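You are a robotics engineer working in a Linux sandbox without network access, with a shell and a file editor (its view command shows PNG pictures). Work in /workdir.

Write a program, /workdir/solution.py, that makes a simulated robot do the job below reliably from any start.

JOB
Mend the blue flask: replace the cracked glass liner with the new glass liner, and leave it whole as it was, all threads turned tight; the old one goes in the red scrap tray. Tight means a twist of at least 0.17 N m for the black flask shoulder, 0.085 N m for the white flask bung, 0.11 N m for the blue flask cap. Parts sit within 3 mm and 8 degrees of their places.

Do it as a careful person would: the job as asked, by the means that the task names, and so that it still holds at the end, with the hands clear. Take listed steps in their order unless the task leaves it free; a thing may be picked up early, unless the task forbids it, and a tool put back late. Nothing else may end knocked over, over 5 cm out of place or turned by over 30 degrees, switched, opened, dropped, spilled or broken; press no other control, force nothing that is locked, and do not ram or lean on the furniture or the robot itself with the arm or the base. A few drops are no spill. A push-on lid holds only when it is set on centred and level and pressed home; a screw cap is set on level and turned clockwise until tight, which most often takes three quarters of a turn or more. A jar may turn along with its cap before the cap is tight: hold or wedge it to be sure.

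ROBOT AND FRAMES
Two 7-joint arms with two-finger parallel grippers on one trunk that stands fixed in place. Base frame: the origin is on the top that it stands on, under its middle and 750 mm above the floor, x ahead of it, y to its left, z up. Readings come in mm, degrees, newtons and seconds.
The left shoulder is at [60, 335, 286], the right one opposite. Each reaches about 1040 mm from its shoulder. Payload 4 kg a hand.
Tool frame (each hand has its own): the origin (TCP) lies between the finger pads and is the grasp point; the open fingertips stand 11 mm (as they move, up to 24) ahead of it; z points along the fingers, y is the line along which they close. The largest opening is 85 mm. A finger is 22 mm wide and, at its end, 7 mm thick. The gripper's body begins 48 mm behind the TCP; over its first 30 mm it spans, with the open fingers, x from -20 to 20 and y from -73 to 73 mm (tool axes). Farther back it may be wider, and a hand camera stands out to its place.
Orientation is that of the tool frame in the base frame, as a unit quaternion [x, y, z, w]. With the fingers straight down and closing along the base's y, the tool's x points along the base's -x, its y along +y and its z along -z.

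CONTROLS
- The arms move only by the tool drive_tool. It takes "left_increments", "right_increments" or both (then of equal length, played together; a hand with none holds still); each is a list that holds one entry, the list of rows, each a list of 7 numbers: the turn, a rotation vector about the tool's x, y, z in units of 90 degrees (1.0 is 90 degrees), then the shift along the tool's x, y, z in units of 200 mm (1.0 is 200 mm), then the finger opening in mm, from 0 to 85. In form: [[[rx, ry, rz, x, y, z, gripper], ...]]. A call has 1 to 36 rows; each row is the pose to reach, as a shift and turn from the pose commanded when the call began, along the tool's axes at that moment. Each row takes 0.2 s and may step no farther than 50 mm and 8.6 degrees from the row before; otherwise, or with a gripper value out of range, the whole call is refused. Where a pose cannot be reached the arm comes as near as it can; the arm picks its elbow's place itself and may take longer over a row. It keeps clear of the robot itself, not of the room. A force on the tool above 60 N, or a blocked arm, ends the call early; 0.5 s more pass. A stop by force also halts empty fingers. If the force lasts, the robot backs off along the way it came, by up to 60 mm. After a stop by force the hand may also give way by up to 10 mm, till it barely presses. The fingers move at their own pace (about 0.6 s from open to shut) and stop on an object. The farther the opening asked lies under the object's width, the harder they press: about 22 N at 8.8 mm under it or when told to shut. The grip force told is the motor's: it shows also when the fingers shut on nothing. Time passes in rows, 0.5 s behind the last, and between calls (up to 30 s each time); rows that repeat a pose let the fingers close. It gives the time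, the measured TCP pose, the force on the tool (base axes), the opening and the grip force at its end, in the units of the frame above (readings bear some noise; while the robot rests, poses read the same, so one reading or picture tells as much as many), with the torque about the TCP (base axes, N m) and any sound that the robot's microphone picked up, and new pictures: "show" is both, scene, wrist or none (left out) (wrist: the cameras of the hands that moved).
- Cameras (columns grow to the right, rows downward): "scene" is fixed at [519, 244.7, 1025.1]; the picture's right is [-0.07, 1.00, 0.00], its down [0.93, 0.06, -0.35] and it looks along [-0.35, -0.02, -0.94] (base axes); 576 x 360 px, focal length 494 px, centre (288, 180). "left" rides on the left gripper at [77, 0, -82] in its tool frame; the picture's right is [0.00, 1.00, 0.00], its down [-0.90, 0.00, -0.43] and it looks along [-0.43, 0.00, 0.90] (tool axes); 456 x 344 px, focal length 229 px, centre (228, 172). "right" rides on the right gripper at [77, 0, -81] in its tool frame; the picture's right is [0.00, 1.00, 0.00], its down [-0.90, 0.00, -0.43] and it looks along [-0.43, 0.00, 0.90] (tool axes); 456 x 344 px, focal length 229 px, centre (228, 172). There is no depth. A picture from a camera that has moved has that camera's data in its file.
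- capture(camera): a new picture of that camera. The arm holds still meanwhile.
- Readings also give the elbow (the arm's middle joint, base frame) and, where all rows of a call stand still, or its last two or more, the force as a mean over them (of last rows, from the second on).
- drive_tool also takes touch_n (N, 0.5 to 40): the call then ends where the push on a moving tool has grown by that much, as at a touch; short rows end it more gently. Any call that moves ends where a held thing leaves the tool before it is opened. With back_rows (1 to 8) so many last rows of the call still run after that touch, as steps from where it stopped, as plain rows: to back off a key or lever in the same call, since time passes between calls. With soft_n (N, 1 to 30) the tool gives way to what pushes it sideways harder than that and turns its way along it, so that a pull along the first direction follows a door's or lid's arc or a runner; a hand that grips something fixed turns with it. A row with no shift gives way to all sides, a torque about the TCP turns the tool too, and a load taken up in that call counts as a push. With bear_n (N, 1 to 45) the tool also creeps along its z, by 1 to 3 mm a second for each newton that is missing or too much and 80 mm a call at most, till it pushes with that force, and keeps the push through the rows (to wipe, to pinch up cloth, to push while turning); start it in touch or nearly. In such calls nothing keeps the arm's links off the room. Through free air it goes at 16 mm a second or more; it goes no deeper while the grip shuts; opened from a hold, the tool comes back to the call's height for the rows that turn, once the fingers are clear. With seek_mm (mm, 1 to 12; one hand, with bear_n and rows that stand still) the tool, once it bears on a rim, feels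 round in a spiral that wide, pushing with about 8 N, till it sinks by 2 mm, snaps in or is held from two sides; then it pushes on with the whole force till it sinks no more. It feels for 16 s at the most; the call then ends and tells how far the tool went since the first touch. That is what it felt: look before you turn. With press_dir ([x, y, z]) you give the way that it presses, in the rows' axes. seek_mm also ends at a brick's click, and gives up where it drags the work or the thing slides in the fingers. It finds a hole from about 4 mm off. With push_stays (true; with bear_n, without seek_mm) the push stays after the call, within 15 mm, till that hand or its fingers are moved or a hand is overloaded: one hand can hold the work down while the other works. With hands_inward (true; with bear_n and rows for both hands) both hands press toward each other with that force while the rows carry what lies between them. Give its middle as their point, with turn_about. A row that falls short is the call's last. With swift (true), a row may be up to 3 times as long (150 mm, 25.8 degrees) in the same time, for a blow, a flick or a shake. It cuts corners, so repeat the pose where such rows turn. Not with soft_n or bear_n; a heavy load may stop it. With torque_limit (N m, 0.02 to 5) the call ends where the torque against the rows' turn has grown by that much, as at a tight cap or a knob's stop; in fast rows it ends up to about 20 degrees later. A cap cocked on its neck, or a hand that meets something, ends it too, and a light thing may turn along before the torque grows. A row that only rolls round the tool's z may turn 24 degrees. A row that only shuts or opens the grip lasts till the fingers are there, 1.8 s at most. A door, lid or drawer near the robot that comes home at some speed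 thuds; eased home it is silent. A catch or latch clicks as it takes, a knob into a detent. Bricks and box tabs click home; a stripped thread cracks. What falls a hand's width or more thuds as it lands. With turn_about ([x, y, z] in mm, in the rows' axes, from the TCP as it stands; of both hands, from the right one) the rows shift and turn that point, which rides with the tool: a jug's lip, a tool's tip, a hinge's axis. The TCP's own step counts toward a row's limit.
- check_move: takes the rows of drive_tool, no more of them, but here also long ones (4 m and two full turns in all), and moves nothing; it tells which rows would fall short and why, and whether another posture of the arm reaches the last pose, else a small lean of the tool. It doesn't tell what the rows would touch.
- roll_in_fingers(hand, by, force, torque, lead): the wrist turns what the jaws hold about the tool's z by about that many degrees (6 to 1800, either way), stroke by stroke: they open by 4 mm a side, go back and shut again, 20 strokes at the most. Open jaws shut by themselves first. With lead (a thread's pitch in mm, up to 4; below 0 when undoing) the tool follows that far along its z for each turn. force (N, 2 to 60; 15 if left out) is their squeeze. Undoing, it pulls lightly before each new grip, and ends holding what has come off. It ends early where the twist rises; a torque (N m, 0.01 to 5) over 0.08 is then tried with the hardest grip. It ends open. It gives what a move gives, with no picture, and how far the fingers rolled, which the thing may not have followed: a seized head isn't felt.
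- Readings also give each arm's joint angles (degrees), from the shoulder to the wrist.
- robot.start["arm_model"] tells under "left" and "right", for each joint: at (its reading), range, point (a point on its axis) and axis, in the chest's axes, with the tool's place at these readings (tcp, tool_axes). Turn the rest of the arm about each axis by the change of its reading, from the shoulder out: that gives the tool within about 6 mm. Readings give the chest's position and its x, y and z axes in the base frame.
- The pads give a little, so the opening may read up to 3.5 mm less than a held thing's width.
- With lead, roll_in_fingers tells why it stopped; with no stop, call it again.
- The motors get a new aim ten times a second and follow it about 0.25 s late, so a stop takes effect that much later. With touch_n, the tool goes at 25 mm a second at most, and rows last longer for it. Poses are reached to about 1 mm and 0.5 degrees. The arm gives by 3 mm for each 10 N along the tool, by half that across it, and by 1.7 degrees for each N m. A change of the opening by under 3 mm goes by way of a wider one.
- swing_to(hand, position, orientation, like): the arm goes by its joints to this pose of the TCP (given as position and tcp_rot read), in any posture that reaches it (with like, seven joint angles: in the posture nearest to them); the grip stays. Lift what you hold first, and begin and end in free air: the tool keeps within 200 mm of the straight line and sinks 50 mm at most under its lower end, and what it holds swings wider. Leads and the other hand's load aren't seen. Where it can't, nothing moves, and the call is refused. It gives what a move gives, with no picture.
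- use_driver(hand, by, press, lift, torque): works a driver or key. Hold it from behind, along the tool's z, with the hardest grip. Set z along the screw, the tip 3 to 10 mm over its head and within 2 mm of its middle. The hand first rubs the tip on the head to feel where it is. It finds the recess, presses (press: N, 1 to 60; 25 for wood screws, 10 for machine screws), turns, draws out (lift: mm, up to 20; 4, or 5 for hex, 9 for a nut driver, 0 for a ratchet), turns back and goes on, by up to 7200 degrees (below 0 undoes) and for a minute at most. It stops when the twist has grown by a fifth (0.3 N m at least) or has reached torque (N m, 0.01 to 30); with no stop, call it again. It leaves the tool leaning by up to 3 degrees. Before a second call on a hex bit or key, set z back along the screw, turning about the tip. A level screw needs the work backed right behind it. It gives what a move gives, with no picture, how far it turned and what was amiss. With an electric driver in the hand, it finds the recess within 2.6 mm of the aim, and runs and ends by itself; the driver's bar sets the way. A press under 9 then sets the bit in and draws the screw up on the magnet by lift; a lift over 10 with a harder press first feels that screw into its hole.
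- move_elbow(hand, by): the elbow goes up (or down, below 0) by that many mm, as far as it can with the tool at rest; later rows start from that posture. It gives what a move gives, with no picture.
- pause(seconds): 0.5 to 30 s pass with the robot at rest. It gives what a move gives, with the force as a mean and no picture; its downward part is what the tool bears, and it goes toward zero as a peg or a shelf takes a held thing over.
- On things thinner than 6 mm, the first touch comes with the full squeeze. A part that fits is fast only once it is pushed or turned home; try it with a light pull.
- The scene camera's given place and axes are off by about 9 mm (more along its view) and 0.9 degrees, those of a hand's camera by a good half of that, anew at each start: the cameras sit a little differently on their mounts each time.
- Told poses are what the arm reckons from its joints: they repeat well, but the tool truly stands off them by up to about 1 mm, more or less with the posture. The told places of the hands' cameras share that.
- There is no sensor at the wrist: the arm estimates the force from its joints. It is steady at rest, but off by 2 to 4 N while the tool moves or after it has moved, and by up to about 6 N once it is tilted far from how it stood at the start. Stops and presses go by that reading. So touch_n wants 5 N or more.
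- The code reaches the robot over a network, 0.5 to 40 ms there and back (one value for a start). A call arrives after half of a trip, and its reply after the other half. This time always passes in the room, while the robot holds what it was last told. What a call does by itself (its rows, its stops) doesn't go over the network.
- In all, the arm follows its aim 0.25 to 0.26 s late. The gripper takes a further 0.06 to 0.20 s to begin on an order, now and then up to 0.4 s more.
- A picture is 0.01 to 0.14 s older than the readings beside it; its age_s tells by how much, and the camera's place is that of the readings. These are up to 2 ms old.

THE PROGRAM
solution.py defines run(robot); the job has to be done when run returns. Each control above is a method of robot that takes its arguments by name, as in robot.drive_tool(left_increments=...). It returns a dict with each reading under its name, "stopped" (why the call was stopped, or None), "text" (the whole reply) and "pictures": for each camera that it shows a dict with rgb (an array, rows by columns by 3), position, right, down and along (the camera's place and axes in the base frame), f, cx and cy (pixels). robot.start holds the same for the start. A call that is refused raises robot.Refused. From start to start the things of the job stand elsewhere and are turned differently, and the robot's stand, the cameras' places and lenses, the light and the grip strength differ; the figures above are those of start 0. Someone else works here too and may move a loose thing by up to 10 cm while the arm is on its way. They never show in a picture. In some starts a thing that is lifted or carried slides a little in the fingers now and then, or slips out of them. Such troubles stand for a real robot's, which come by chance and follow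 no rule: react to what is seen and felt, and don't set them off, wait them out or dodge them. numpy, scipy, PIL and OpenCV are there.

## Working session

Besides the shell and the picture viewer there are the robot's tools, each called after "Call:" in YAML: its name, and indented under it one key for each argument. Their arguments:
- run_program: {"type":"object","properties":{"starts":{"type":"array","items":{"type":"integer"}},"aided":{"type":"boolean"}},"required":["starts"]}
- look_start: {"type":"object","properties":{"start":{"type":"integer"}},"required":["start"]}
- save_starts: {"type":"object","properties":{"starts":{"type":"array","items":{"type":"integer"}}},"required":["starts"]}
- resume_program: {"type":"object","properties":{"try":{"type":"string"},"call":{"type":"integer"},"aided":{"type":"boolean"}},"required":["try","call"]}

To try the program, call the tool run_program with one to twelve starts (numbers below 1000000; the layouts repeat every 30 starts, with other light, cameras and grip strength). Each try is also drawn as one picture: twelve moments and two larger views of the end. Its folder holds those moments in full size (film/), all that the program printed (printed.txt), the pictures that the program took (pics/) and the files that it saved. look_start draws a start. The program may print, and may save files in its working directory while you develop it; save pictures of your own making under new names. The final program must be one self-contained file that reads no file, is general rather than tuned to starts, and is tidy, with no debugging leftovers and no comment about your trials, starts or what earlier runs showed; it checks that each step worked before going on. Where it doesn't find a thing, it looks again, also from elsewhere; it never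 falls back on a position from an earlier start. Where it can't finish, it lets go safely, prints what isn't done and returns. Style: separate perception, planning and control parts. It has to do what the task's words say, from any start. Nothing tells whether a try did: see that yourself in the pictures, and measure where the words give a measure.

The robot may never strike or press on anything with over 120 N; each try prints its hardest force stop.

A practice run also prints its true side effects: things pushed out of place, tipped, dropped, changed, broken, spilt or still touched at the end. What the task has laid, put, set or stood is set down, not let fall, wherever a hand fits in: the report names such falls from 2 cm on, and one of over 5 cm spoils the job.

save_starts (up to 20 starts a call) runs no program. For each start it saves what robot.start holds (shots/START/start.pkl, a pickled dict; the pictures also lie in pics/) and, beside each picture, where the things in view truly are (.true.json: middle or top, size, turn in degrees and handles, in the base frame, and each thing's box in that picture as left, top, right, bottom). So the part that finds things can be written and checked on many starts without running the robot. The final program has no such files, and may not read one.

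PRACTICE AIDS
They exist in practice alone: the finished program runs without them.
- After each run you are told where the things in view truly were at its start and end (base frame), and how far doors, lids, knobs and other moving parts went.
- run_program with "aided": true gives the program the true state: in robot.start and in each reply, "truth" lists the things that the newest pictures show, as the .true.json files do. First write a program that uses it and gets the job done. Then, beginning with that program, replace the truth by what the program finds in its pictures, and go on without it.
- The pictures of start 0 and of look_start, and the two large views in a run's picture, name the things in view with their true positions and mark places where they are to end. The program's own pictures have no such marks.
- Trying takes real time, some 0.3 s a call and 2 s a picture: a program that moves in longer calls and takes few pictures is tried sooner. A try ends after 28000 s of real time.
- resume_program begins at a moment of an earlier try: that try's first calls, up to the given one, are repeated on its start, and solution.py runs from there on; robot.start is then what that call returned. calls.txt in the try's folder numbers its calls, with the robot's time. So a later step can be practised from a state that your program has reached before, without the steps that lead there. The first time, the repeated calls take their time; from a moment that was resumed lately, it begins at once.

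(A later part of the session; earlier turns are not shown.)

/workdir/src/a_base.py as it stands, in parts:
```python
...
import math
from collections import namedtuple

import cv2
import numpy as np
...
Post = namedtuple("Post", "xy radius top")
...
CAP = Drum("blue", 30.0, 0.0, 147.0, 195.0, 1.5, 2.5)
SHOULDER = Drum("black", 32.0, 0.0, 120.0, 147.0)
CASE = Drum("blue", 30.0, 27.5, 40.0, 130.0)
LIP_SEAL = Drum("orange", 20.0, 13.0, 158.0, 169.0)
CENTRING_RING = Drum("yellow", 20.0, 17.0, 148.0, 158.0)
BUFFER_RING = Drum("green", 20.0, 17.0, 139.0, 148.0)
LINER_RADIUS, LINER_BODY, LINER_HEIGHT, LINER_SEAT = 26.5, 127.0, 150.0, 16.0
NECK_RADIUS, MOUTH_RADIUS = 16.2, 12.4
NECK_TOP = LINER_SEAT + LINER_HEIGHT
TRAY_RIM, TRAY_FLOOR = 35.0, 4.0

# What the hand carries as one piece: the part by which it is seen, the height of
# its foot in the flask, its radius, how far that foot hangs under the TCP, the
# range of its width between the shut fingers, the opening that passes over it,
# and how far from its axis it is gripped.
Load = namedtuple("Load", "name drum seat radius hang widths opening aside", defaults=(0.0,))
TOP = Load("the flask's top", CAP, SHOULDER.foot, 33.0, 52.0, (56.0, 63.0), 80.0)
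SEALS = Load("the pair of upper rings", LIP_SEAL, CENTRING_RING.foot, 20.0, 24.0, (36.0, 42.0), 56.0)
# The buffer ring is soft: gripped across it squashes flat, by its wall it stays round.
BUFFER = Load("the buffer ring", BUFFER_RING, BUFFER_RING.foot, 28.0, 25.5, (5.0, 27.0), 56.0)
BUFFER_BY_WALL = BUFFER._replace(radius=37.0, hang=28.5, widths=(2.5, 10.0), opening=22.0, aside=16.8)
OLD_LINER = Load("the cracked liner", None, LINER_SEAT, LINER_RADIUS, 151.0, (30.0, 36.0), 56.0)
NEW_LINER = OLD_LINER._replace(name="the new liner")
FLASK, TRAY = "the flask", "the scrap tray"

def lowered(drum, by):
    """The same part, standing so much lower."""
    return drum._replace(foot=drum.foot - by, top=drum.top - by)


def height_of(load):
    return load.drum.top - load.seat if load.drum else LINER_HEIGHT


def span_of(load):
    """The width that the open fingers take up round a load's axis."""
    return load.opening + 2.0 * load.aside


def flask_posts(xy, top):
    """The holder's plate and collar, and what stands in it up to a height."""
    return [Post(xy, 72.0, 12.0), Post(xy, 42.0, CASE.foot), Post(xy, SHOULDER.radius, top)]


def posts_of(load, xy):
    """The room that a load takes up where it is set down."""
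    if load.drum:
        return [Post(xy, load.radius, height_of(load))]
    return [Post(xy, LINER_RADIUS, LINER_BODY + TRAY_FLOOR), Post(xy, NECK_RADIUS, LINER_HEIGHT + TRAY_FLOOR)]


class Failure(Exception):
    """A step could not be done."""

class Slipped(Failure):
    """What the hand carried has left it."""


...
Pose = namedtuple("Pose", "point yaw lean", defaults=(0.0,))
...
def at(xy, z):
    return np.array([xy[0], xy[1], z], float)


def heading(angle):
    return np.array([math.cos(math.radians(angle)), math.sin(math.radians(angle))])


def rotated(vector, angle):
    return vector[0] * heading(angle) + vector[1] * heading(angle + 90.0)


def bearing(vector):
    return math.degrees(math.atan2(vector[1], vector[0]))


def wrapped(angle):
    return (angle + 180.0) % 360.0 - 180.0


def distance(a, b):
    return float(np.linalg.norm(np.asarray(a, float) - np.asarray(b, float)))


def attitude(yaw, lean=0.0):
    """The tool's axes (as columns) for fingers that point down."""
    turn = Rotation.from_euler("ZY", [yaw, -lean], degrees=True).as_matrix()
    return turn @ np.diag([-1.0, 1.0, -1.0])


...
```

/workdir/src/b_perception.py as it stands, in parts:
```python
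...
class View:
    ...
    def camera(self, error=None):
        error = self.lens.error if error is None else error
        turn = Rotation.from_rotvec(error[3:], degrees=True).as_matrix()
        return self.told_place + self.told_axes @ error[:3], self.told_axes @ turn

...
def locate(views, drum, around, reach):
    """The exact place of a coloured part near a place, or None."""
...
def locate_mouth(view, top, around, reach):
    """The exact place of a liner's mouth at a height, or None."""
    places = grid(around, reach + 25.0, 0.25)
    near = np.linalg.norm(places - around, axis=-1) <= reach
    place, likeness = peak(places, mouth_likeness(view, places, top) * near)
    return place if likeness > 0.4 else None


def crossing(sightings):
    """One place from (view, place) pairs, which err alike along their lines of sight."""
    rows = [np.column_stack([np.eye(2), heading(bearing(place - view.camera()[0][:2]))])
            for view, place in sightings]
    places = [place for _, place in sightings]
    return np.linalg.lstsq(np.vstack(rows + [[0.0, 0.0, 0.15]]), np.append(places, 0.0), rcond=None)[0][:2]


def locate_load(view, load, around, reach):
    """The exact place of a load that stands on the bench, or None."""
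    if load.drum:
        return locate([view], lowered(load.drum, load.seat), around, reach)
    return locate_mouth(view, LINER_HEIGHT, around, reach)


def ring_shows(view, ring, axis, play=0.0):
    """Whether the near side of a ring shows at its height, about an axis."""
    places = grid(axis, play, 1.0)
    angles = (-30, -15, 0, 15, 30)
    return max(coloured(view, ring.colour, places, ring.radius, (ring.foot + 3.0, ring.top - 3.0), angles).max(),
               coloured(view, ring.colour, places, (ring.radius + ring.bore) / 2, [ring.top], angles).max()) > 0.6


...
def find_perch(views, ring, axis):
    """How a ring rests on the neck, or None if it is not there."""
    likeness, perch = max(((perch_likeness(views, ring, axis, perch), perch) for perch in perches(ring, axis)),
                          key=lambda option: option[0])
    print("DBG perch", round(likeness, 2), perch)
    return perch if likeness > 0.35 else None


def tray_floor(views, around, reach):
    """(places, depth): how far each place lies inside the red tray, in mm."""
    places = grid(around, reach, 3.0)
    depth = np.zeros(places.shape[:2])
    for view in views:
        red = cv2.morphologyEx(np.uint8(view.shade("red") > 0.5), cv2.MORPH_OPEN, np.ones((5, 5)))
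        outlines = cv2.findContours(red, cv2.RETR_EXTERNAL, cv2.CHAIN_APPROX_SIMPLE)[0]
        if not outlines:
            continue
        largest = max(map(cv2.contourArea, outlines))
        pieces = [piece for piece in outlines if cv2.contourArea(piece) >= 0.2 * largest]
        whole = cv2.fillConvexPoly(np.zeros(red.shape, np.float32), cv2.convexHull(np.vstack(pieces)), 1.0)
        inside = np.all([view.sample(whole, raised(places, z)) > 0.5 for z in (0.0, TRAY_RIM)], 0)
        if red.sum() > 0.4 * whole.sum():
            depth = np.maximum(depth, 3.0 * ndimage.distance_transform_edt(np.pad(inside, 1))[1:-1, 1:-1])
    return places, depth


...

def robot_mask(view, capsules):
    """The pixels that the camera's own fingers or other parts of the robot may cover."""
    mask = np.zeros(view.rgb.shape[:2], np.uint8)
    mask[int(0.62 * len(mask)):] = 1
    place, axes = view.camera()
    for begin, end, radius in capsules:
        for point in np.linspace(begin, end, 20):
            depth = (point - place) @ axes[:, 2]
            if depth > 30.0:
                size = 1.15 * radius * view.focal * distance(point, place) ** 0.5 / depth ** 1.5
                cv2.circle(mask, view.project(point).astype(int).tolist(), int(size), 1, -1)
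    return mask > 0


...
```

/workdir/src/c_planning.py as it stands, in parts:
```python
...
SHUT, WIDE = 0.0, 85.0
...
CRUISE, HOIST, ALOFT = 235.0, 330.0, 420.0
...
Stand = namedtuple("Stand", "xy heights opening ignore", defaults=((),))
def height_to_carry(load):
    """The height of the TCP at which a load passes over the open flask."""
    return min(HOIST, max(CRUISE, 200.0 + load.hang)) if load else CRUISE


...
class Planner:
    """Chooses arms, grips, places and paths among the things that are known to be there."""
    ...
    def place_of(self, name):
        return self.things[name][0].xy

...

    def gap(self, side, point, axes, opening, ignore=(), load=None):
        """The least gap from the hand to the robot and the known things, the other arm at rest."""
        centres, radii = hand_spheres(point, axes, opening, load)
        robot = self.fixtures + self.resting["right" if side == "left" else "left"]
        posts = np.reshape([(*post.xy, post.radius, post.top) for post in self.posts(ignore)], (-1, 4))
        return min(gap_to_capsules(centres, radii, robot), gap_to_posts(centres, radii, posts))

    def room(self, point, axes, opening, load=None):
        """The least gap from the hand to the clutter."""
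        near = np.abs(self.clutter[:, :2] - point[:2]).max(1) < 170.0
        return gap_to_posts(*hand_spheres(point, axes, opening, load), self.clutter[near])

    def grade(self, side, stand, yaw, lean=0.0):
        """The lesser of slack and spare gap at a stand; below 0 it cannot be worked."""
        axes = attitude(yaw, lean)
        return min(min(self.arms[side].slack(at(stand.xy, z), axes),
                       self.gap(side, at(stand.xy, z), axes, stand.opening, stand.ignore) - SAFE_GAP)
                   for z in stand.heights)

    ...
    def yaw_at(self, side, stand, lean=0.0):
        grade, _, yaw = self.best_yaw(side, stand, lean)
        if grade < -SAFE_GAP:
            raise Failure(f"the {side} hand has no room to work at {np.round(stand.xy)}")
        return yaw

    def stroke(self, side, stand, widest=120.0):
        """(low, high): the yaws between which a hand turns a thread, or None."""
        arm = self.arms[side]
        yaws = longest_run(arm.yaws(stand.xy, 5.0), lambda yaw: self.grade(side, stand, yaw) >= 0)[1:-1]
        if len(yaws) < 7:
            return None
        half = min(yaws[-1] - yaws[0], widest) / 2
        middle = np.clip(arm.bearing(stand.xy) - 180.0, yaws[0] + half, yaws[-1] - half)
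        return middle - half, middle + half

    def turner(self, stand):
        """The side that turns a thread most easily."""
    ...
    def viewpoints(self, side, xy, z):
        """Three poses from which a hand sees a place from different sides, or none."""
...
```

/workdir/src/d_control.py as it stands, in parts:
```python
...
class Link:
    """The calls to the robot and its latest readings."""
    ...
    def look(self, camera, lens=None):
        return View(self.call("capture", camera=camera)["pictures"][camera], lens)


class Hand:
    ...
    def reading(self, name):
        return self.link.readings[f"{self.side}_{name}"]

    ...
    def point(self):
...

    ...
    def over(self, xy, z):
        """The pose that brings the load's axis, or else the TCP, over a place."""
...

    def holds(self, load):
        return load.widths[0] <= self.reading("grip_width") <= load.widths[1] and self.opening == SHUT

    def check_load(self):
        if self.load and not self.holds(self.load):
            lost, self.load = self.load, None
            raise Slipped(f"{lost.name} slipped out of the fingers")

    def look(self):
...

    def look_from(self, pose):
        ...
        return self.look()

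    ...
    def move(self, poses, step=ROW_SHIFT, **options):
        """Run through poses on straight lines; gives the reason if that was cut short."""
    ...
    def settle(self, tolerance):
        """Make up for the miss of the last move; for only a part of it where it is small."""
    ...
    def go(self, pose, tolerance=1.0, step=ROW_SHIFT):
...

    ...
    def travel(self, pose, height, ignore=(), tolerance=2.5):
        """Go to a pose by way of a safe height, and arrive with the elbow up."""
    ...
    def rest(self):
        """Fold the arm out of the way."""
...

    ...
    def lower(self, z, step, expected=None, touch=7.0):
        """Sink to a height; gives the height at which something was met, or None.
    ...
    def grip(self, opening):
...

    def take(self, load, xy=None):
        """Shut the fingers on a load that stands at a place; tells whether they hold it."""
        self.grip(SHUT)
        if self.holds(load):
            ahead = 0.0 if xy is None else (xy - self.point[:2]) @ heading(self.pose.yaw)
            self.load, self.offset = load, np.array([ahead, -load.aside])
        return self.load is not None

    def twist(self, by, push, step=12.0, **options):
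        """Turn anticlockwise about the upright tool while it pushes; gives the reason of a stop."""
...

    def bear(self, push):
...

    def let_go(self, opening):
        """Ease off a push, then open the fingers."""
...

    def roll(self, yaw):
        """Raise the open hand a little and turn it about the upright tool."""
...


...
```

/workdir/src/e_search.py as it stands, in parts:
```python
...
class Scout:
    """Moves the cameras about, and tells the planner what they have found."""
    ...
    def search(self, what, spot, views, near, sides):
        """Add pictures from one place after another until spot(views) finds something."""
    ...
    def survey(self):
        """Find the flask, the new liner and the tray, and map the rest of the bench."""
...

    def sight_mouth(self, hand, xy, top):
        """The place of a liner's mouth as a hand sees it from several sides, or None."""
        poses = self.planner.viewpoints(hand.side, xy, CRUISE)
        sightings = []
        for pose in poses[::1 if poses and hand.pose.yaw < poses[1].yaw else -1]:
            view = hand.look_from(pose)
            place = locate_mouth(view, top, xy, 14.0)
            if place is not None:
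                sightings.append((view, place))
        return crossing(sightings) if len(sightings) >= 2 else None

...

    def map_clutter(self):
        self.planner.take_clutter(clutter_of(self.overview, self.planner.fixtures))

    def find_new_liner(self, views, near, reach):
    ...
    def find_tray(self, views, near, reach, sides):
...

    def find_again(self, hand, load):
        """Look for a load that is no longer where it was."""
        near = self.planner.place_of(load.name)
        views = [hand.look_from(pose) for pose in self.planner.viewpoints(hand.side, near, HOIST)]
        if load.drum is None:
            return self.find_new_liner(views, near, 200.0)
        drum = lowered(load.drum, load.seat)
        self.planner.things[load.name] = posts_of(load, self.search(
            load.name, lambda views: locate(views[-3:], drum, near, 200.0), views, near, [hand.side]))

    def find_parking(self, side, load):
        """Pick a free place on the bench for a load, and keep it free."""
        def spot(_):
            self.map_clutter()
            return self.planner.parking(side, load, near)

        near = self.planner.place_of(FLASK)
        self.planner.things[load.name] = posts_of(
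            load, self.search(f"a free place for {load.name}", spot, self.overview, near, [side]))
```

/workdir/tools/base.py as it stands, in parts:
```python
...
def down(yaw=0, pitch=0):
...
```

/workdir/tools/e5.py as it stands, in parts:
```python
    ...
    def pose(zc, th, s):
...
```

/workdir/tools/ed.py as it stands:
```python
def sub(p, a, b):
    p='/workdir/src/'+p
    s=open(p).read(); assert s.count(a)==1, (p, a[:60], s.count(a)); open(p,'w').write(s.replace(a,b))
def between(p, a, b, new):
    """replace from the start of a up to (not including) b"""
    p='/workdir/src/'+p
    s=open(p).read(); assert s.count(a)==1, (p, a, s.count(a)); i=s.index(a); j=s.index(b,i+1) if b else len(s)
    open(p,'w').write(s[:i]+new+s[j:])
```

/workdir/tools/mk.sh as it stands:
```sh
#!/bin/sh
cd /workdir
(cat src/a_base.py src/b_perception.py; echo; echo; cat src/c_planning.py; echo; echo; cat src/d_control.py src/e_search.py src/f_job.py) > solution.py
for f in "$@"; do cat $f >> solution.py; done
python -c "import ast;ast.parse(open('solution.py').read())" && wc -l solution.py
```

```bash
cd /workdir && PYTHONPATH=tools python - <<'P'
from ed import *
between('a_base.py','# What the hand carries as one piece','FLASK, TRAY =','''# What the hand carries as one piece: the part by which it is seen, the height of
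# its foot in the flask, its radius, how far that foot hangs under the TCP, the
# range of the fingers' width on it, and the openings that let it go and hold it.
Load = namedtuple("Load", "name drum seat radius hang widths opening hold", defaults=(56.0, 0.0))
TOP = Load("the flask's top", CAP, SHOULDER.foot, 33.0, 52.0, (56.0, 63.0), 80.0)
SEALS = Load("the pair of upper rings", LIP_SEAL, CENTRING_RING.foot, 20.0, 24.0, (36.0, 42.0))
# The buffer ring is soft.  Gripped across it squashes flat; held from inside it stays round.
BUFFER = Load("the buffer ring", BUFFER_RING, BUFFER_RING.foot, 28.0, 25.5, (5.0, 27.0))
BUFFER_BY_BORE = BUFFER._replace(radius=20.0, hang=29.0, widths=(12.0, 18.0), opening=3.0, hold=15.5)
BUFFER_BY_WALL = BUFFER._replace(radius=37.0, hang=26.5, widths=(2.5, 10.0), opening=30.0)
OLD_LINER = Load("the cracked liner", None, LINER_SEAT, LINER_RADIUS, 151.0, (30.0, 36.0))
NEW_LINER = OLD_LINER._replace(name="the new liner")
''')
between('a_base.py','def span_of(','def flask_posts(','''def span_of(load):
    """An opening at which the fingers flank a load and leave it in view."""
    return max(load.opening, 56.0)


''')
between('a_base.py','class Slipped(','\n\n# ----','''class Lost(Failure):
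    """A load is not where a hand had it or looked for it."""

    def __init__(self, hand, load, how):
        super().__init__(f"{load.name} {how}")
        self.hand, self.load = hand, load
''')
sub('c_planning.py','''    def stroke(self, side''','''    def yaw_like(self, side, stand, wanted):
        """The workable yaw at which the fingers close most nearly as they do at a wanted one."""
        lowest = at(stand.xy, min(stand.heights))
        yaws = [yaw for yaw in self.arms[side].yaws(stand.xy, 5.0) if self.grade(side, stand, yaw) >= 0]
        roomy = [yaw for yaw in yaws if self.room(lowest, attitude(yaw), stand.opening) >= 0]
        usual = self.yaw_at(side, stand)
        return min(roomy or yaws or [usual],
                   key=lambda yaw: abs(wrapped(2.0 * (yaw - wanted))) + 0.05 * abs(yaw - usual))

    def stroke(self, side''')
sub('d_control.py','''        return load.widths[0] <= self.reading("grip_width") <= load.widths[1] and self.opening == SHUT
''','''        return load.widths[0] <= self.reading("grip_width") <= load.widths[1]
''')
sub('d_control.py','''            raise Slipped(f"{lost.name} slipped out of the fingers")''','''            raise Lost(self, lost, "slipped out of the fingers")''')
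sub('d_control.py','''        """Shut the fingers on a load that stands at a place; tells whether they hold it."""
        self.grip(SHUT)
''','''        """Set the fingers on a load that stands at a place; tells whether they hold it."""
        self.grip(load.hold)
''')
sub('d_control.py','np.array([ahead, -load.aside])','np.array([ahead, 0.0])')

between('e_search.py','    def sight_mouth(','    def map_clutter(','''    def look_round(self, hand, xy, z=CRUISE):
        """Pictures of a place from several sides."""
        poses = self.planner.viewpoints(hand.side, xy, z)
        return [hand.look_from(pose) for pose in poses[::1 if poses and hand.pose.yaw < poses[1].yaw else -1]]

    def study_neck(self, hand):
        """Pictures of the open flask.  Its axis is taken anew: the case has play in its holder."""
        hand.grip(span_of(BUFFER))
        views = self.look_round(hand, self.flask_axis[hand.side])
        xy = sight_mouth(views, NECK_TOP, self.flask_axis[hand.side])
        print("DBG neck", xy)
        if xy is not None:
            self.flask_axis[hand.side] = xy
        return views

    def buffer_perch(self, hand):
        """How the buffer ring rests on the neck, or None."""
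        views = self.study_neck(hand)
        return find_perch(views, BUFFER_RING, self.flask_axis[hand.side])

''')
between('e_search.py','    def find_again(','    def find_parking(','''    def find_again(self, hand, load, near):
        """Look for a load that has come to stand on the bench within a hand's length of a place."""
        views = self.look_round(hand, near, HOIST)
        if load.drum is None:
            return self.find_new_liner(views, near, 200.0)
        drum = lowered(load.drum, load.seat)
        self.planner.things[load.name] = posts_of(load, self.search(
            load.name, lambda views: locate(views[-3:], drum, near, 200.0), views, near, [hand.side]))

''')
between('b_perception.py','def crossing(','def locate_load(','''def sight_mouth(views, top, around):
    """The place of a liner's mouth, or None, from views that err alike along their lines of sight."""
    sightings = [(view, locate_mouth(view, top, around, 14.0)) for view in views]
    sightings = [(view, place) for view, place in sightings if place is not None]
    if len(sightings) < 2:
        return None
    rows = [np.column_stack([np.eye(2), heading(bearing(place - view.camera()[0][:2]))])
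            for view, place in sightings]
    places = [place for _, place in sightings]
    return np.linalg.lstsq(np.vstack(rows + [[0.0, 0.0, 0.15]]), np.append(places, 0.0), rcond=None)[0][:2]


''')
sub('b_perception.py','''def robot_mask(''','''def in_tray(view, xy):
    """Whether a liner stands clear of the tray's walls at a place."""
    _, depth = tray_floor([view], xy, 90.0)
    return depth[len(depth) // 2, len(depth) // 2] > LINER_RADIUS + 8.0


def robot_mask(''')
P
cat > src/f_job.py <<'P'


# ----------------------------------------------------------------------------
# The job
# ----------------------------------------------------------------------------

THREAD_TURN, THREAD_RISE = 540.0, 5.0
# Fingers that shut on the cap at this height can then bear on the shoulder's ledge.
# A hard push there keeps the case from turning along in its holder.
CAP_GRIP, HARD_PUSH, LIGHT_PUSH = TOP.seat + TOP.hang, 40.0, 7.0
SHOULDER_GRIP = 159.5
TIGHT_TWIST = 0.28
FINGERTIPS = 23.5       # how far nearly shut fingers reach beyond the TCP
# Offsets at which a part that catches on an edge is tried again, the nearest first.
HOPS = [np.zeros(2)] + [radius * heading(angle + 30.0 * (radius == 2.3))
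                        for radius in (1.3, 2.3, 3.0) for angle in (0, 180, 60, 240, 120, 300)]


class Job:
    """The steps of the repair.  Each can be begun anew after a part has gone astray."""

    def __init__(self, robot):
        self.link = Link(robot)
        self.planner = Planner(robot.start)
        self.scout = Scout(self.link, self.planner)
        self.turner = self.tight_height = None
        self.on_the_bench = {NEW_LINER.name}

    def steps(self):
        return [("find the things", self.prepare),
                ("take the top off", self.remove_top),
                ("take the upper rings off", self.remove_seals),
                ("take the buffer ring off", self.remove_buffer),
                ("put the cracked liner in the scrap tray", self.scrap_old_liner),
                ("put the new liner in", self.insert_new_liner),
                ("put the buffer ring back", self.refit_buffer),
                ("put the upper rings back", self.refit_seals),
                ("put the top back", self.refit_top),
                ("screw the top tight", self.tighten_top)]

    def carry_out(self, step):
        """Do a step; where a part goes astray, find it and begin again."""
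        for _ in range(6):
            try:
                return step()
            except Lost as lost:
                print(f"Looking again: {lost}.")
                self.recover(lost.hand, lost.load)
        raise Failure("a part keeps going astray")

    def recover(self, hand, load):
        near = hand.point[:2]
        hand.grip(span_of(load))
        hand.rise(max(CRUISE, hand.point[2]))
        if distance(near, self.axis(hand)) < 25.0 and load.name not in self.on_the_bench:
            return
        self.scout.find_again(hand, load, near)
        self.on_the_bench.add(load.name)

    def give_up(self):
        """Set down what is held and fold the arms away, as far as that can be done."""
        self.link.calls_left = 100
        for hand in self.scout.hands.values():
            with suppress(Failure):
                if hand.load:
                    hand.rise(height_to_carry(hand.load), 10.0)
                    self.park(hand)
            with suppress(Failure):
                if hand.load:
                    hand.lower(hand.load.hang - 5.0, 5.0)
                if not hand.at_rest:
                    hand.let_go(hand.load.opening if hand.load else max(hand.opening, TOP.opening))
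                    hand.rest()

    def prepare(self):
        self.scout.survey()
        self.turner = self.planner.turner(self.at_flask(TOP, SHOULDER_GRIP, CAP_GRIP + THREAD_RISE))
        for load in (TOP, SEALS, BUFFER):
            self.scout.find_parking(self.turner, load)

    # -- places

    def at_flask(self, load, *heights):
        heights = heights or (load.seat + load.hang - 5.0, 215.0)
        return Stand(self.planner.place_of(FLASK), heights, span_of(load), (FLASK,))

    def on_bench(self, load, name):
        return Stand(self.planner.place_of(name), (load.hang, load.hang + 90.0), span_of(load), (name,))

    def flask_reaches(self, top):
        self.planner.things[FLASK] = flask_posts(self.planner.place_of(FLASK), top)

    def axis(self, hand):
        return self.scout.flask_axis[hand.side]

    def on_axis(self, hand, z):
        return hand.over(self.axis(hand), z)

    # -- moves at the flask

    def over_flask(self, hand, load, lean=0.0, yaw=None):
        """Bring a hand over the flask's axis."""
        height = height_to_carry(hand.load)
        if yaw is None:
            yaw = self.planner.yaw_at(hand.side, self.at_flask(load), lean)
        hand.travel(Pose(at(self.axis(hand), height), yaw, lean), height)

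    def reach_down(self, hand, z):
        """Sink the open fingers along the flask's axis."""
        hand.go(self.on_axis(hand, 215.0))
        if hand.lower(z, 5.0) is not None:
            raise Failure("the fingers do not pass over the flask")
        hand.settle(1.0)

    def insert(self, hand, begin, seated, play, spread=1.0):
        """Lower the load into its seat; where its edge catches, try a little to each side."""
        for hop in HOPS:
            hand.go(hand.over(self.axis(hand) + spread * hop, begin), 0.7, 5.0)
            met = hand.lower(seated - 8.0, 3.0, seated)
            print("DBG insert", hop.round(1), met, seated)
            if met is None or met < seated + play:
                return
            begin = met + 5.0
            hand.rise(begin, 5.0)
        raise Failure(f"{hand.load.name} does not go home")

    def press(self, hand, opening, top, turn=0.0, touch=10.0):
        """Push on the neck or its rings with the fingertips; gives the height that holds them up."""
        stand = self.at_flask(SEALS)
        hand.grip(opening)
        self.over_flask(hand, SEALS, yaw=self.planner.yaw_like(
            hand.side, stand, self.planner.yaw_at(hand.side, stand) + turn))
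        hand.go(self.on_axis(hand, 205.0), 0.7)
        hand.lower(top + FINGERTIPS - 9.0, 3.0, top + FINGERTIPS, touch)
        reached = hand.point[2] - FINGERTIPS
        print("DBG press", opening, reached, top)
        hand.rise(215.0, 12.0)
        return reached

    # -- moves at the bench

    def set_down(self, hand, name, floor=0.0, fit=lambda xy: True):
        """Stand the load on the place that is kept for it, if that is fit; tells whether it did."""
        load, lean = hand.load, hand.pose.lean
        stand, z = self.on_bench(load, name), load.hang + floor
        yaw = self.planner.yaw_at(hand.side, stand, lean)
        hand.travel(Pose(at(stand.xy - rotated(hand.offset, yaw), z + 50.0), yaw, lean),
                    height_to_carry(load), (name,))
        if not fit(stand.xy):
            return False
        met = hand.lower(z - 7.0, 4.0, z)
        print("DBG set down", load.name, met, z)
        if met is not None and met > z + 20.0:
            return False
        hand.grip(load.opening)
        hand.rise(CRUISE)
        return True

    def park(self, hand):
        """Stand the load on a free place on the bench."""
        load = hand.load
        for _ in range(3):
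            if load.name not in self.planner.things:
                self.scout.find_parking(hand.side, load)
            if self.set_down(hand, load.name):
                return self.on_the_bench.add(load.name)
            self.planner.mark_taken(load.name)
        raise Failure(f"there is no place to stand {load.name}")

    def carrier(self, load):
        """(hand, lean) to bring a load from the bench to the flask."""
        sides = sorted(self.scout.flask_axis, key=lambda side: side != self.turner)
        side, lean = self.planner.carrier(sides, load, self.on_bench(load, load.name), self.at_flask(
            load, load.seat + load.hang, CASE.top + load.hang + 15.0))
        return self.scout.hand(side), lean

    def hover(self, hand, load, lean):
        """Bring the open fingers over a load; gives its exact place."""
        stand = self.on_bench(load, load.name)
        xy, yaw = stand.xy, self.planner.yaw_at(hand.side, stand, lean)
        hand.grip(span_of(load))
        sighted = None if load.drum else sight_mouth(self.scout.look_round(hand, xy), LINER_HEIGHT, xy)
        hand.travel(Pose(at(xy, CRUISE), yaw, lean), CRUISE)
        for reach, z in ((14.0, CRUISE), (8.0, height_of(load) + 45.0)):
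            hand.go(Pose(at(xy, z), yaw, lean), 2.5)
            xy = locate_load(hand.look(), load, xy, reach)
            if xy is None:
                raise Lost(hand, load, "is not where it was")
        print("DBG hover", load.name, xy.round(1), sighted)
        return sighted if sighted is not None and distance(sighted, xy) < 5.0 else xy

    def grip_standing(self, hand, load, xy):
        """Sink the fingers from just over a load, and grip it."""
        hand.go(hand.over(xy, height_of(load) + 35.0))
        if hand.lower(load.hang, 5.0) is None:
            hand.settle(0.8)
            if hand.take(load, xy):
                return
        raise Lost(hand, load, "is not between the fingers")

    def fetch(self, hand, load, lean=0.0):
        """Pick a load up from the bench and bring it over the flask."""
        xy = self.hover(hand, load, lean)
        self.planner.things[load.name] = posts_of(load, xy)
        if load.opening != hand.opening:
            hand.grip(load.opening)
        self.grip_standing(hand, load, xy)
        if load is SEALS:
            # A grip centres the rings one way; a second one across it does so the other way.
            xy = hand.point[:2]
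            hand.grip(load.opening)
            hand.rise(height_of(load) + 35.0)
            hand.go(hand.pose._replace(yaw=self.planner.yaw_like(
                hand.side, self.on_bench(load, load.name), hand.pose.yaw + 90.0)), 2.5)
            self.grip_standing(hand, load, xy)
        hand.rise(load.hang + 30.0, 10.0)
        del self.planner.things[load.name]
        self.over_flask(hand, load, lean)

    # -- the thread

    def stroke(self):
        return self.planner.stroke(self.turner, self.at_flask(TOP, SHOULDER_GRIP, CAP_GRIP + THREAD_RISE))

    def regrip(self, hand, yaw, z):
        """Take the top anew, at another yaw and height."""
        hand.let_go(TOP.opening)
        hand.roll(yaw)
        hand.go(self.on_axis(hand, z)._replace(yaw=yaw))
        hand.grip(SHUT)

    def bear_on_ledge(self, hand, yaw, rise=0.0):
        """Hold the cap and push on the shoulder's ledge; gives how far that is above its tight place."""
        for _ in range(3):
            self.regrip(hand, yaw, CAP_GRIP + 2.0 + rise)
            hand.bear(HARD_PUSH)
            if hand.reading("grip_width") < 2.0 * CAP.radius + 2.0 and hand.point[2] > SHOULDER_GRIP + 2.0:
                self.tight_height = self.tight_height or hand.point[2]
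                print("DBG ledge", hand.point[2], self.tight_height)
                return hand.point[2] - self.tight_height
        raise Failure("the fingertips find no hold on the shoulder")

    def unscrew(self, hand):
        """Break the shoulder's thread loose and run it out, till the shoulder has risen."""
        low, high = self.stroke()
        for attempt in range(4):
            rise = self.bear_on_ledge(hand, low, THREAD_RISE / 2 if attempt else 0.0)
            if rise > 0.65 * THREAD_RISE:
                return
            turned = 0.0
            if rise < 0.3 * THREAD_RISE:
                turned = min(high - low, 90.0)
                hand.twist(turned, HARD_PUSH)
            while turned < THREAD_TURN + 140.0:
                self.regrip(hand, low, SHOULDER_GRIP + THREAD_RISE * min(turned / THREAD_TURN, 1.0))
                hand.twist(high - low, LIGHT_PUSH)
                turned += high - low
        raise Failure("the shoulder does not come unscrewed")

    # -- the buffer ring on the neck

    def strip_buffer(self, hand):
        """Draw the seated buffer ring up and off the neck; tells whether the hand has it.

        It yields as it clears the neck, and must then be squeezed shut before it drops.
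        """
        hand.grip(46.0)
        self.over_flask(hand, BUFFER)
        self.reach_down(hand, BUFFER.seat + 20.5)
        hand.grip(34.5)
        hand.move([self.on_axis(hand, NECK_TOP + 12.0)], 10.0)
        hand.move([self.on_axis(hand, NECK_TOP + 25.0)] * 2)
        if not hand.take(BUFFER):
            hand.lower(NECK_TOP + 19.0, 3.0)
            hand.grip(46.0)
        hand.rise(215.0, 12.0)
        return hand.load is not None

    def unhook_buffer(self, hand, perch):
        """Take the cocked buffer ring off by its high side; tells whether the hand has it."""
        load, wall = BUFFER_BY_WALL, (BUFFER_RING.radius + BUFFER_RING.bore) / 2
        xy = perch.middle[:2] - (wall * heading(perch.tilt)[0] - 3.0) * heading(perch.toward)
        hand.grip(load.opening)
        self.over_flask(hand, load, yaw=self.planner.yaw_like(hand.side, self.at_flask(load), perch.toward + 90.0))
        hand.go(hand.over(xy, 210.0))
        hand.lower(NECK_TOP + FINGERTIPS + 1.5, 3.0, touch=6.0)
        if hand.take(load):
            hand.offset = rotated(BUFFER_RING.bore * heading(perch.toward), -hand.pose.yaw)
        else:
            hand.grip(load.opening)
        hand.rise(215.0, 5.0)
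        return hand.load is not None

    def free_buffer(self, hand, perch, turn):
        """Push a buffer ring that hangs level down the neck; put a cocked one on the bench."""
        if not perch.tilt:
            self.press(hand, 36.5, BUFFER_RING.top, turn)
        elif self.unhook_buffer(hand, perch):
            self.park(hand)

    def drop_buffer_on(self, hand):
        """Bring the buffer ring over the neck till the fingertips meet the rim, and let it slide down."""
        load = BUFFER_BY_BORE
        rim = self.press(hand, load.hold, NECK_TOP, touch=7.0)
        if abs(rim - NECK_TOP) > 4.0:
            raise Failure("the new liner does not stand at its height")
        self.scout.study_neck(hand)
        self.fetch(hand, load)
        held = lowered(BUFFER_RING, load.seat + load.hang - hand.point[2])
        if not ring_shows(hand.look(), held, hand.point[:2], 2.0):
            hand.grip(span_of(load))
            raise Lost(hand, load, "is not on the fingers")
        self.insert(hand, rim + FINGERTIPS + 8.0, rim + FINGERTIPS, 1.2, 0.7)
        hand.grip(9.0)
        hand.rise(215.0, 5.0)

    # -- taking apart

    def remove_top(self):
        hand = self.scout.hand(self.turner)
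        if TOP.name not in self.on_the_bench:
            hand.grip(TOP.opening)
            self.over_flask(hand, TOP, yaw=self.stroke()[0])
            self.reach_down(hand, CAP_GRIP + THREAD_RISE)
            self.unscrew(hand)
            self.regrip(hand, sum(self.stroke()) / 2, CAP_GRIP + THREAD_RISE)
            if not hand.take(TOP):
                raise Failure("the top cannot be gripped")
            hand.rise(CAP_GRIP + 55.0, 6.0)
            hand.rise(300.0)
            if not ring_shows(hand.look(), LIP_SEAL, self.axis(hand), 5.0):
                hand.lower(CAP_GRIP - 2.0, 4.0)
                hand.grip(TOP.opening)
                raise Failure("the flask does not show open under its top")
            self.flask_reaches(LIP_SEAL.top)
            self.park(hand)

    def remove_seals(self):
        hand = self.scout.hand(self.turner)
        if SEALS.name not in self.on_the_bench:
            hand.grip(SEALS.opening)
            self.over_flask(hand, SEALS)
            self.reach_down(hand, SEALS.seat + SEALS.hang)
            if not hand.take(SEALS):
                raise Failure("the upper rings cannot be gripped")
            hand.rise(215.0, 8.0)
            self.park(hand)

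    def remove_buffer(self):
        hand = self.scout.hand(self.turner)
        for attempt in range(8):
            if BUFFER.name in self.on_the_bench:
                return
            perch = self.scout.buffer_perch(hand)
            if perch is None:
                self.scout.find_again(hand, BUFFER, self.axis(hand))
                self.on_the_bench.add(BUFFER.name)
            elif not is_seated(perch):
                self.free_buffer(hand, perch, 60.0 * attempt)
            elif self.strip_buffer(hand):
                self.park(hand)
        raise Failure("the buffer ring does not come off")

    def scrap_old_liner(self):
        load = OLD_LINER
        side, lean = self.planner.carrier(
            list(self.scout.flask_axis), load, self.at_flask(load, load.seat + load.hang, 240.0, HOIST),
            self.on_bench(load, TRAY))
        hand = self.scout.hand(side)
        hand.grip(load.opening)
        self.over_flask(hand, load, lean)
        self.reach_down(hand, load.seat + load.hang)
        if not hand.take(load):
            raise Failure("the cracked liner cannot be gripped")
        hand.rise(HOIST, 12.0)
        self.flask_reaches(CASE.top)
        for _ in range(3):
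            if self.set_down(hand, TRAY, TRAY_FLOOR, lambda xy: in_tray(hand.look(), xy)):
                return
            near = self.planner.place_of(TRAY)
            self.scout.find_tray(self.scout.look_round(hand, near, HOIST), near, 250.0, [side])
        raise Failure("the cracked liner finds no place in the tray")

    # -- putting together

    def insert_new_liner(self):
        load = NEW_LINER
        hand, lean = self.carrier(load)
        self.fetch(hand, load, lean)
        self.insert(hand, CASE.top + load.hang + 10.0, load.seat + load.hang, 12.0)
        hand.grip(load.opening)
        self.flask_reaches(LIP_SEAL.top)
        hand.rise(215.0)

    def refit_buffer(self):
        hand = self.scout.hand(self.turner)
        for attempt in range(10):
            if BUFFER.name in self.planner.things:
                hand, _ = self.carrier(BUFFER_BY_BORE)
                self.drop_buffer_on(hand)
            perch = self.scout.buffer_perch(hand)
            if perch is None:
                raise Lost(hand, BUFFER, "is not on the neck")
            if is_seated(perch):
                return
            self.free_buffer(hand, perch, 60.0 * attempt)
        raise Failure("the buffer ring does not slide down the neck")

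    def refit_seals(self):
        seated = SEALS.seat + SEALS.hang
        for _ in range(5):
            hand, _ = self.carrier(SEALS)
            self.scout.study_neck(hand)
            self.fetch(hand, SEALS)
            hand.go(self.on_axis(hand, NECK_TOP + SEALS.hang + 3.5), 0.5)
            met = hand.lower(seated - 7.0, 2.0, seated)
            print("DBG seals", met)
            if met is None or met < seated + 2.5:
                break
            hand.rise(215.0, 6.0)
            self.park(hand)
        else:
            raise Failure("the upper rings do not go on the neck")
        hand.grip(SEALS.opening)
        hand.rise(215.0)
        if not any(abs(self.press(hand, 27.0, LIP_SEAL.top, turn) - LIP_SEAL.top) < 2.0 for turn in (0, 60, 120)):
            raise Failure("the lip seal does not sit down on the neck")

    def refit_top(self):
        hand, _ = self.carrier(TOP)
        self.fetch(hand, TOP)
        self.insert(hand, LIP_SEAL.top + TOP.hang + 8.0, CAP_GRIP + THREAD_RISE, 3.0)
        hand.grip(TOP.opening)
        self.flask_reaches(CAP.top + THREAD_RISE)
        hand.rise(CRUISE)

    def tighten_top(self):
        hand = self.scout.hand(self.turner)
        low, high = self.stroke()
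        hand.grip(TOP.opening)
        self.over_flask(hand, TOP, yaw=high)
        self.reach_down(hand, CAP_GRIP + THREAD_RISE)
        for turned in np.arange(0.0, THREAD_TURN - 250.0, high - low):
            self.regrip(hand, high, CAP_GRIP + THREAD_RISE * (1.0 - turned / THREAD_TURN))
            hand.twist(low - high, LIGHT_PUSH)
        for _ in range(math.ceil(THREAD_TURN / (high - low)) + 3):
            rise = self.bear_on_ledge(hand, high)
            stopped = hand.twist(low - high, HARD_PUSH, 8.0, torque_limit=TIGHT_TWIST)
            print("DBG tighten", rise, high - hand.pose.yaw, stopped, hand.reading("wrist_torque"))
            if stopped and high - hand.pose.yaw < 15.0:
                break
        else:
            raise Failure("the shoulder does not come tight")
        hand.let_go(TOP.opening)
        hand.rise(CRUISE)
        hand.rest()
        self.link.look("scene")  # DBG
        if abs(rise) > 0.4 * THREAD_RISE:
            raise Failure("the shoulder is tight, but not as far down as it was")


def run(robot):
    job = Job(robot)
    steps = job.steps()
    for done, (_, step) in enumerate(steps):
        try:
            job.carry_out(step)
        except Failure as failure:
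            job.give_up()
            print(f"Stopped: {failure}. Not done: {'; '.join(name for name, _ in steps[done:])}.")
            return
    print("The flask is mended.")
P
PYTHONPATH=tools python - <<'P'
from ed import *
sub('a_base.py','from collections import namedtuple\n','from collections import namedtuple\nfrom contextlib import suppress\n')
sub('b_perception.py','''def tray_floor(''','''def is_seated(perch):
    return perch.middle[2] < BUFFER_RING.top + 2.0


def tray_floor(''')
sub('c_planning.py','''    def gap(self, side''','''    def mark_taken(self, name):
        """Something else stands on the place that was kept for a load."""
        self.things[f"something at {self.place_of(name)}"] = [Post(self.place_of(name), 50.0, 60.0)]
        del self.things[name]

    def gap(self, side''')
P
tools/mk.sh tools/log.py; python -m pyflakes solution.py 2>&1 | head
```

```text
1716 solution.py
python3.13: No module named pyflakes
```

```bash
cd /workdir && PYTHONPATH=tools python - <<'P'
from ed import *
sub('d_control.py','ahead = 0.0 if xy is None else','ahead = 0.0 if xy is None or load.hold else')
sub('f_job.py','''        if not hand.take(BUFFER):
            hand.lower(NECK_TOP + 19.0, 3.0)
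            hand.grip(46.0)
''','''        if not hand.take(BUFFER):
            if hand.reading("grip_width") > 2.0 * NECK_RADIUS:
                hand.lower(NECK_TOP + 19.0, 3.0)
            hand.grip(46.0)
''')
sub('f_job.py','''        held = lowered(BUFFER_RING, load.seat + load.hang - hand.point[2])
        if not ring_shows(hand.look(), held, hand.point[:2], 2.0):
            hand.grip(span_of(load))
            raise Lost(hand, load, "is not on the fingers")
''','')
sub('f_job.py','''        del self.planner.things[load.name]
        self.over_flask(hand, load, lean)
''','''        del self.planner.things[load.name]
        self.see_load(hand)
        self.over_flask(hand, load, lean)
        self.see_load(hand)

    def see_load(self, hand):
        """Make sure by a picture of a ring that is held from inside: the fingers do not feel it."""
        load = hand.load
        if load.hold:
            hand.rise(CRUISE)
            held = lowered(load.drum, load.seat + load.hang - hand.point[2])
            if not ring_shows(hand.look(), held, hand.point[:2], 2.0):
                raise Lost(hand, load, "is not on the fingers")
''')
P
tools/mk.sh tools/log.py
```

```text
1724 solution.py
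```

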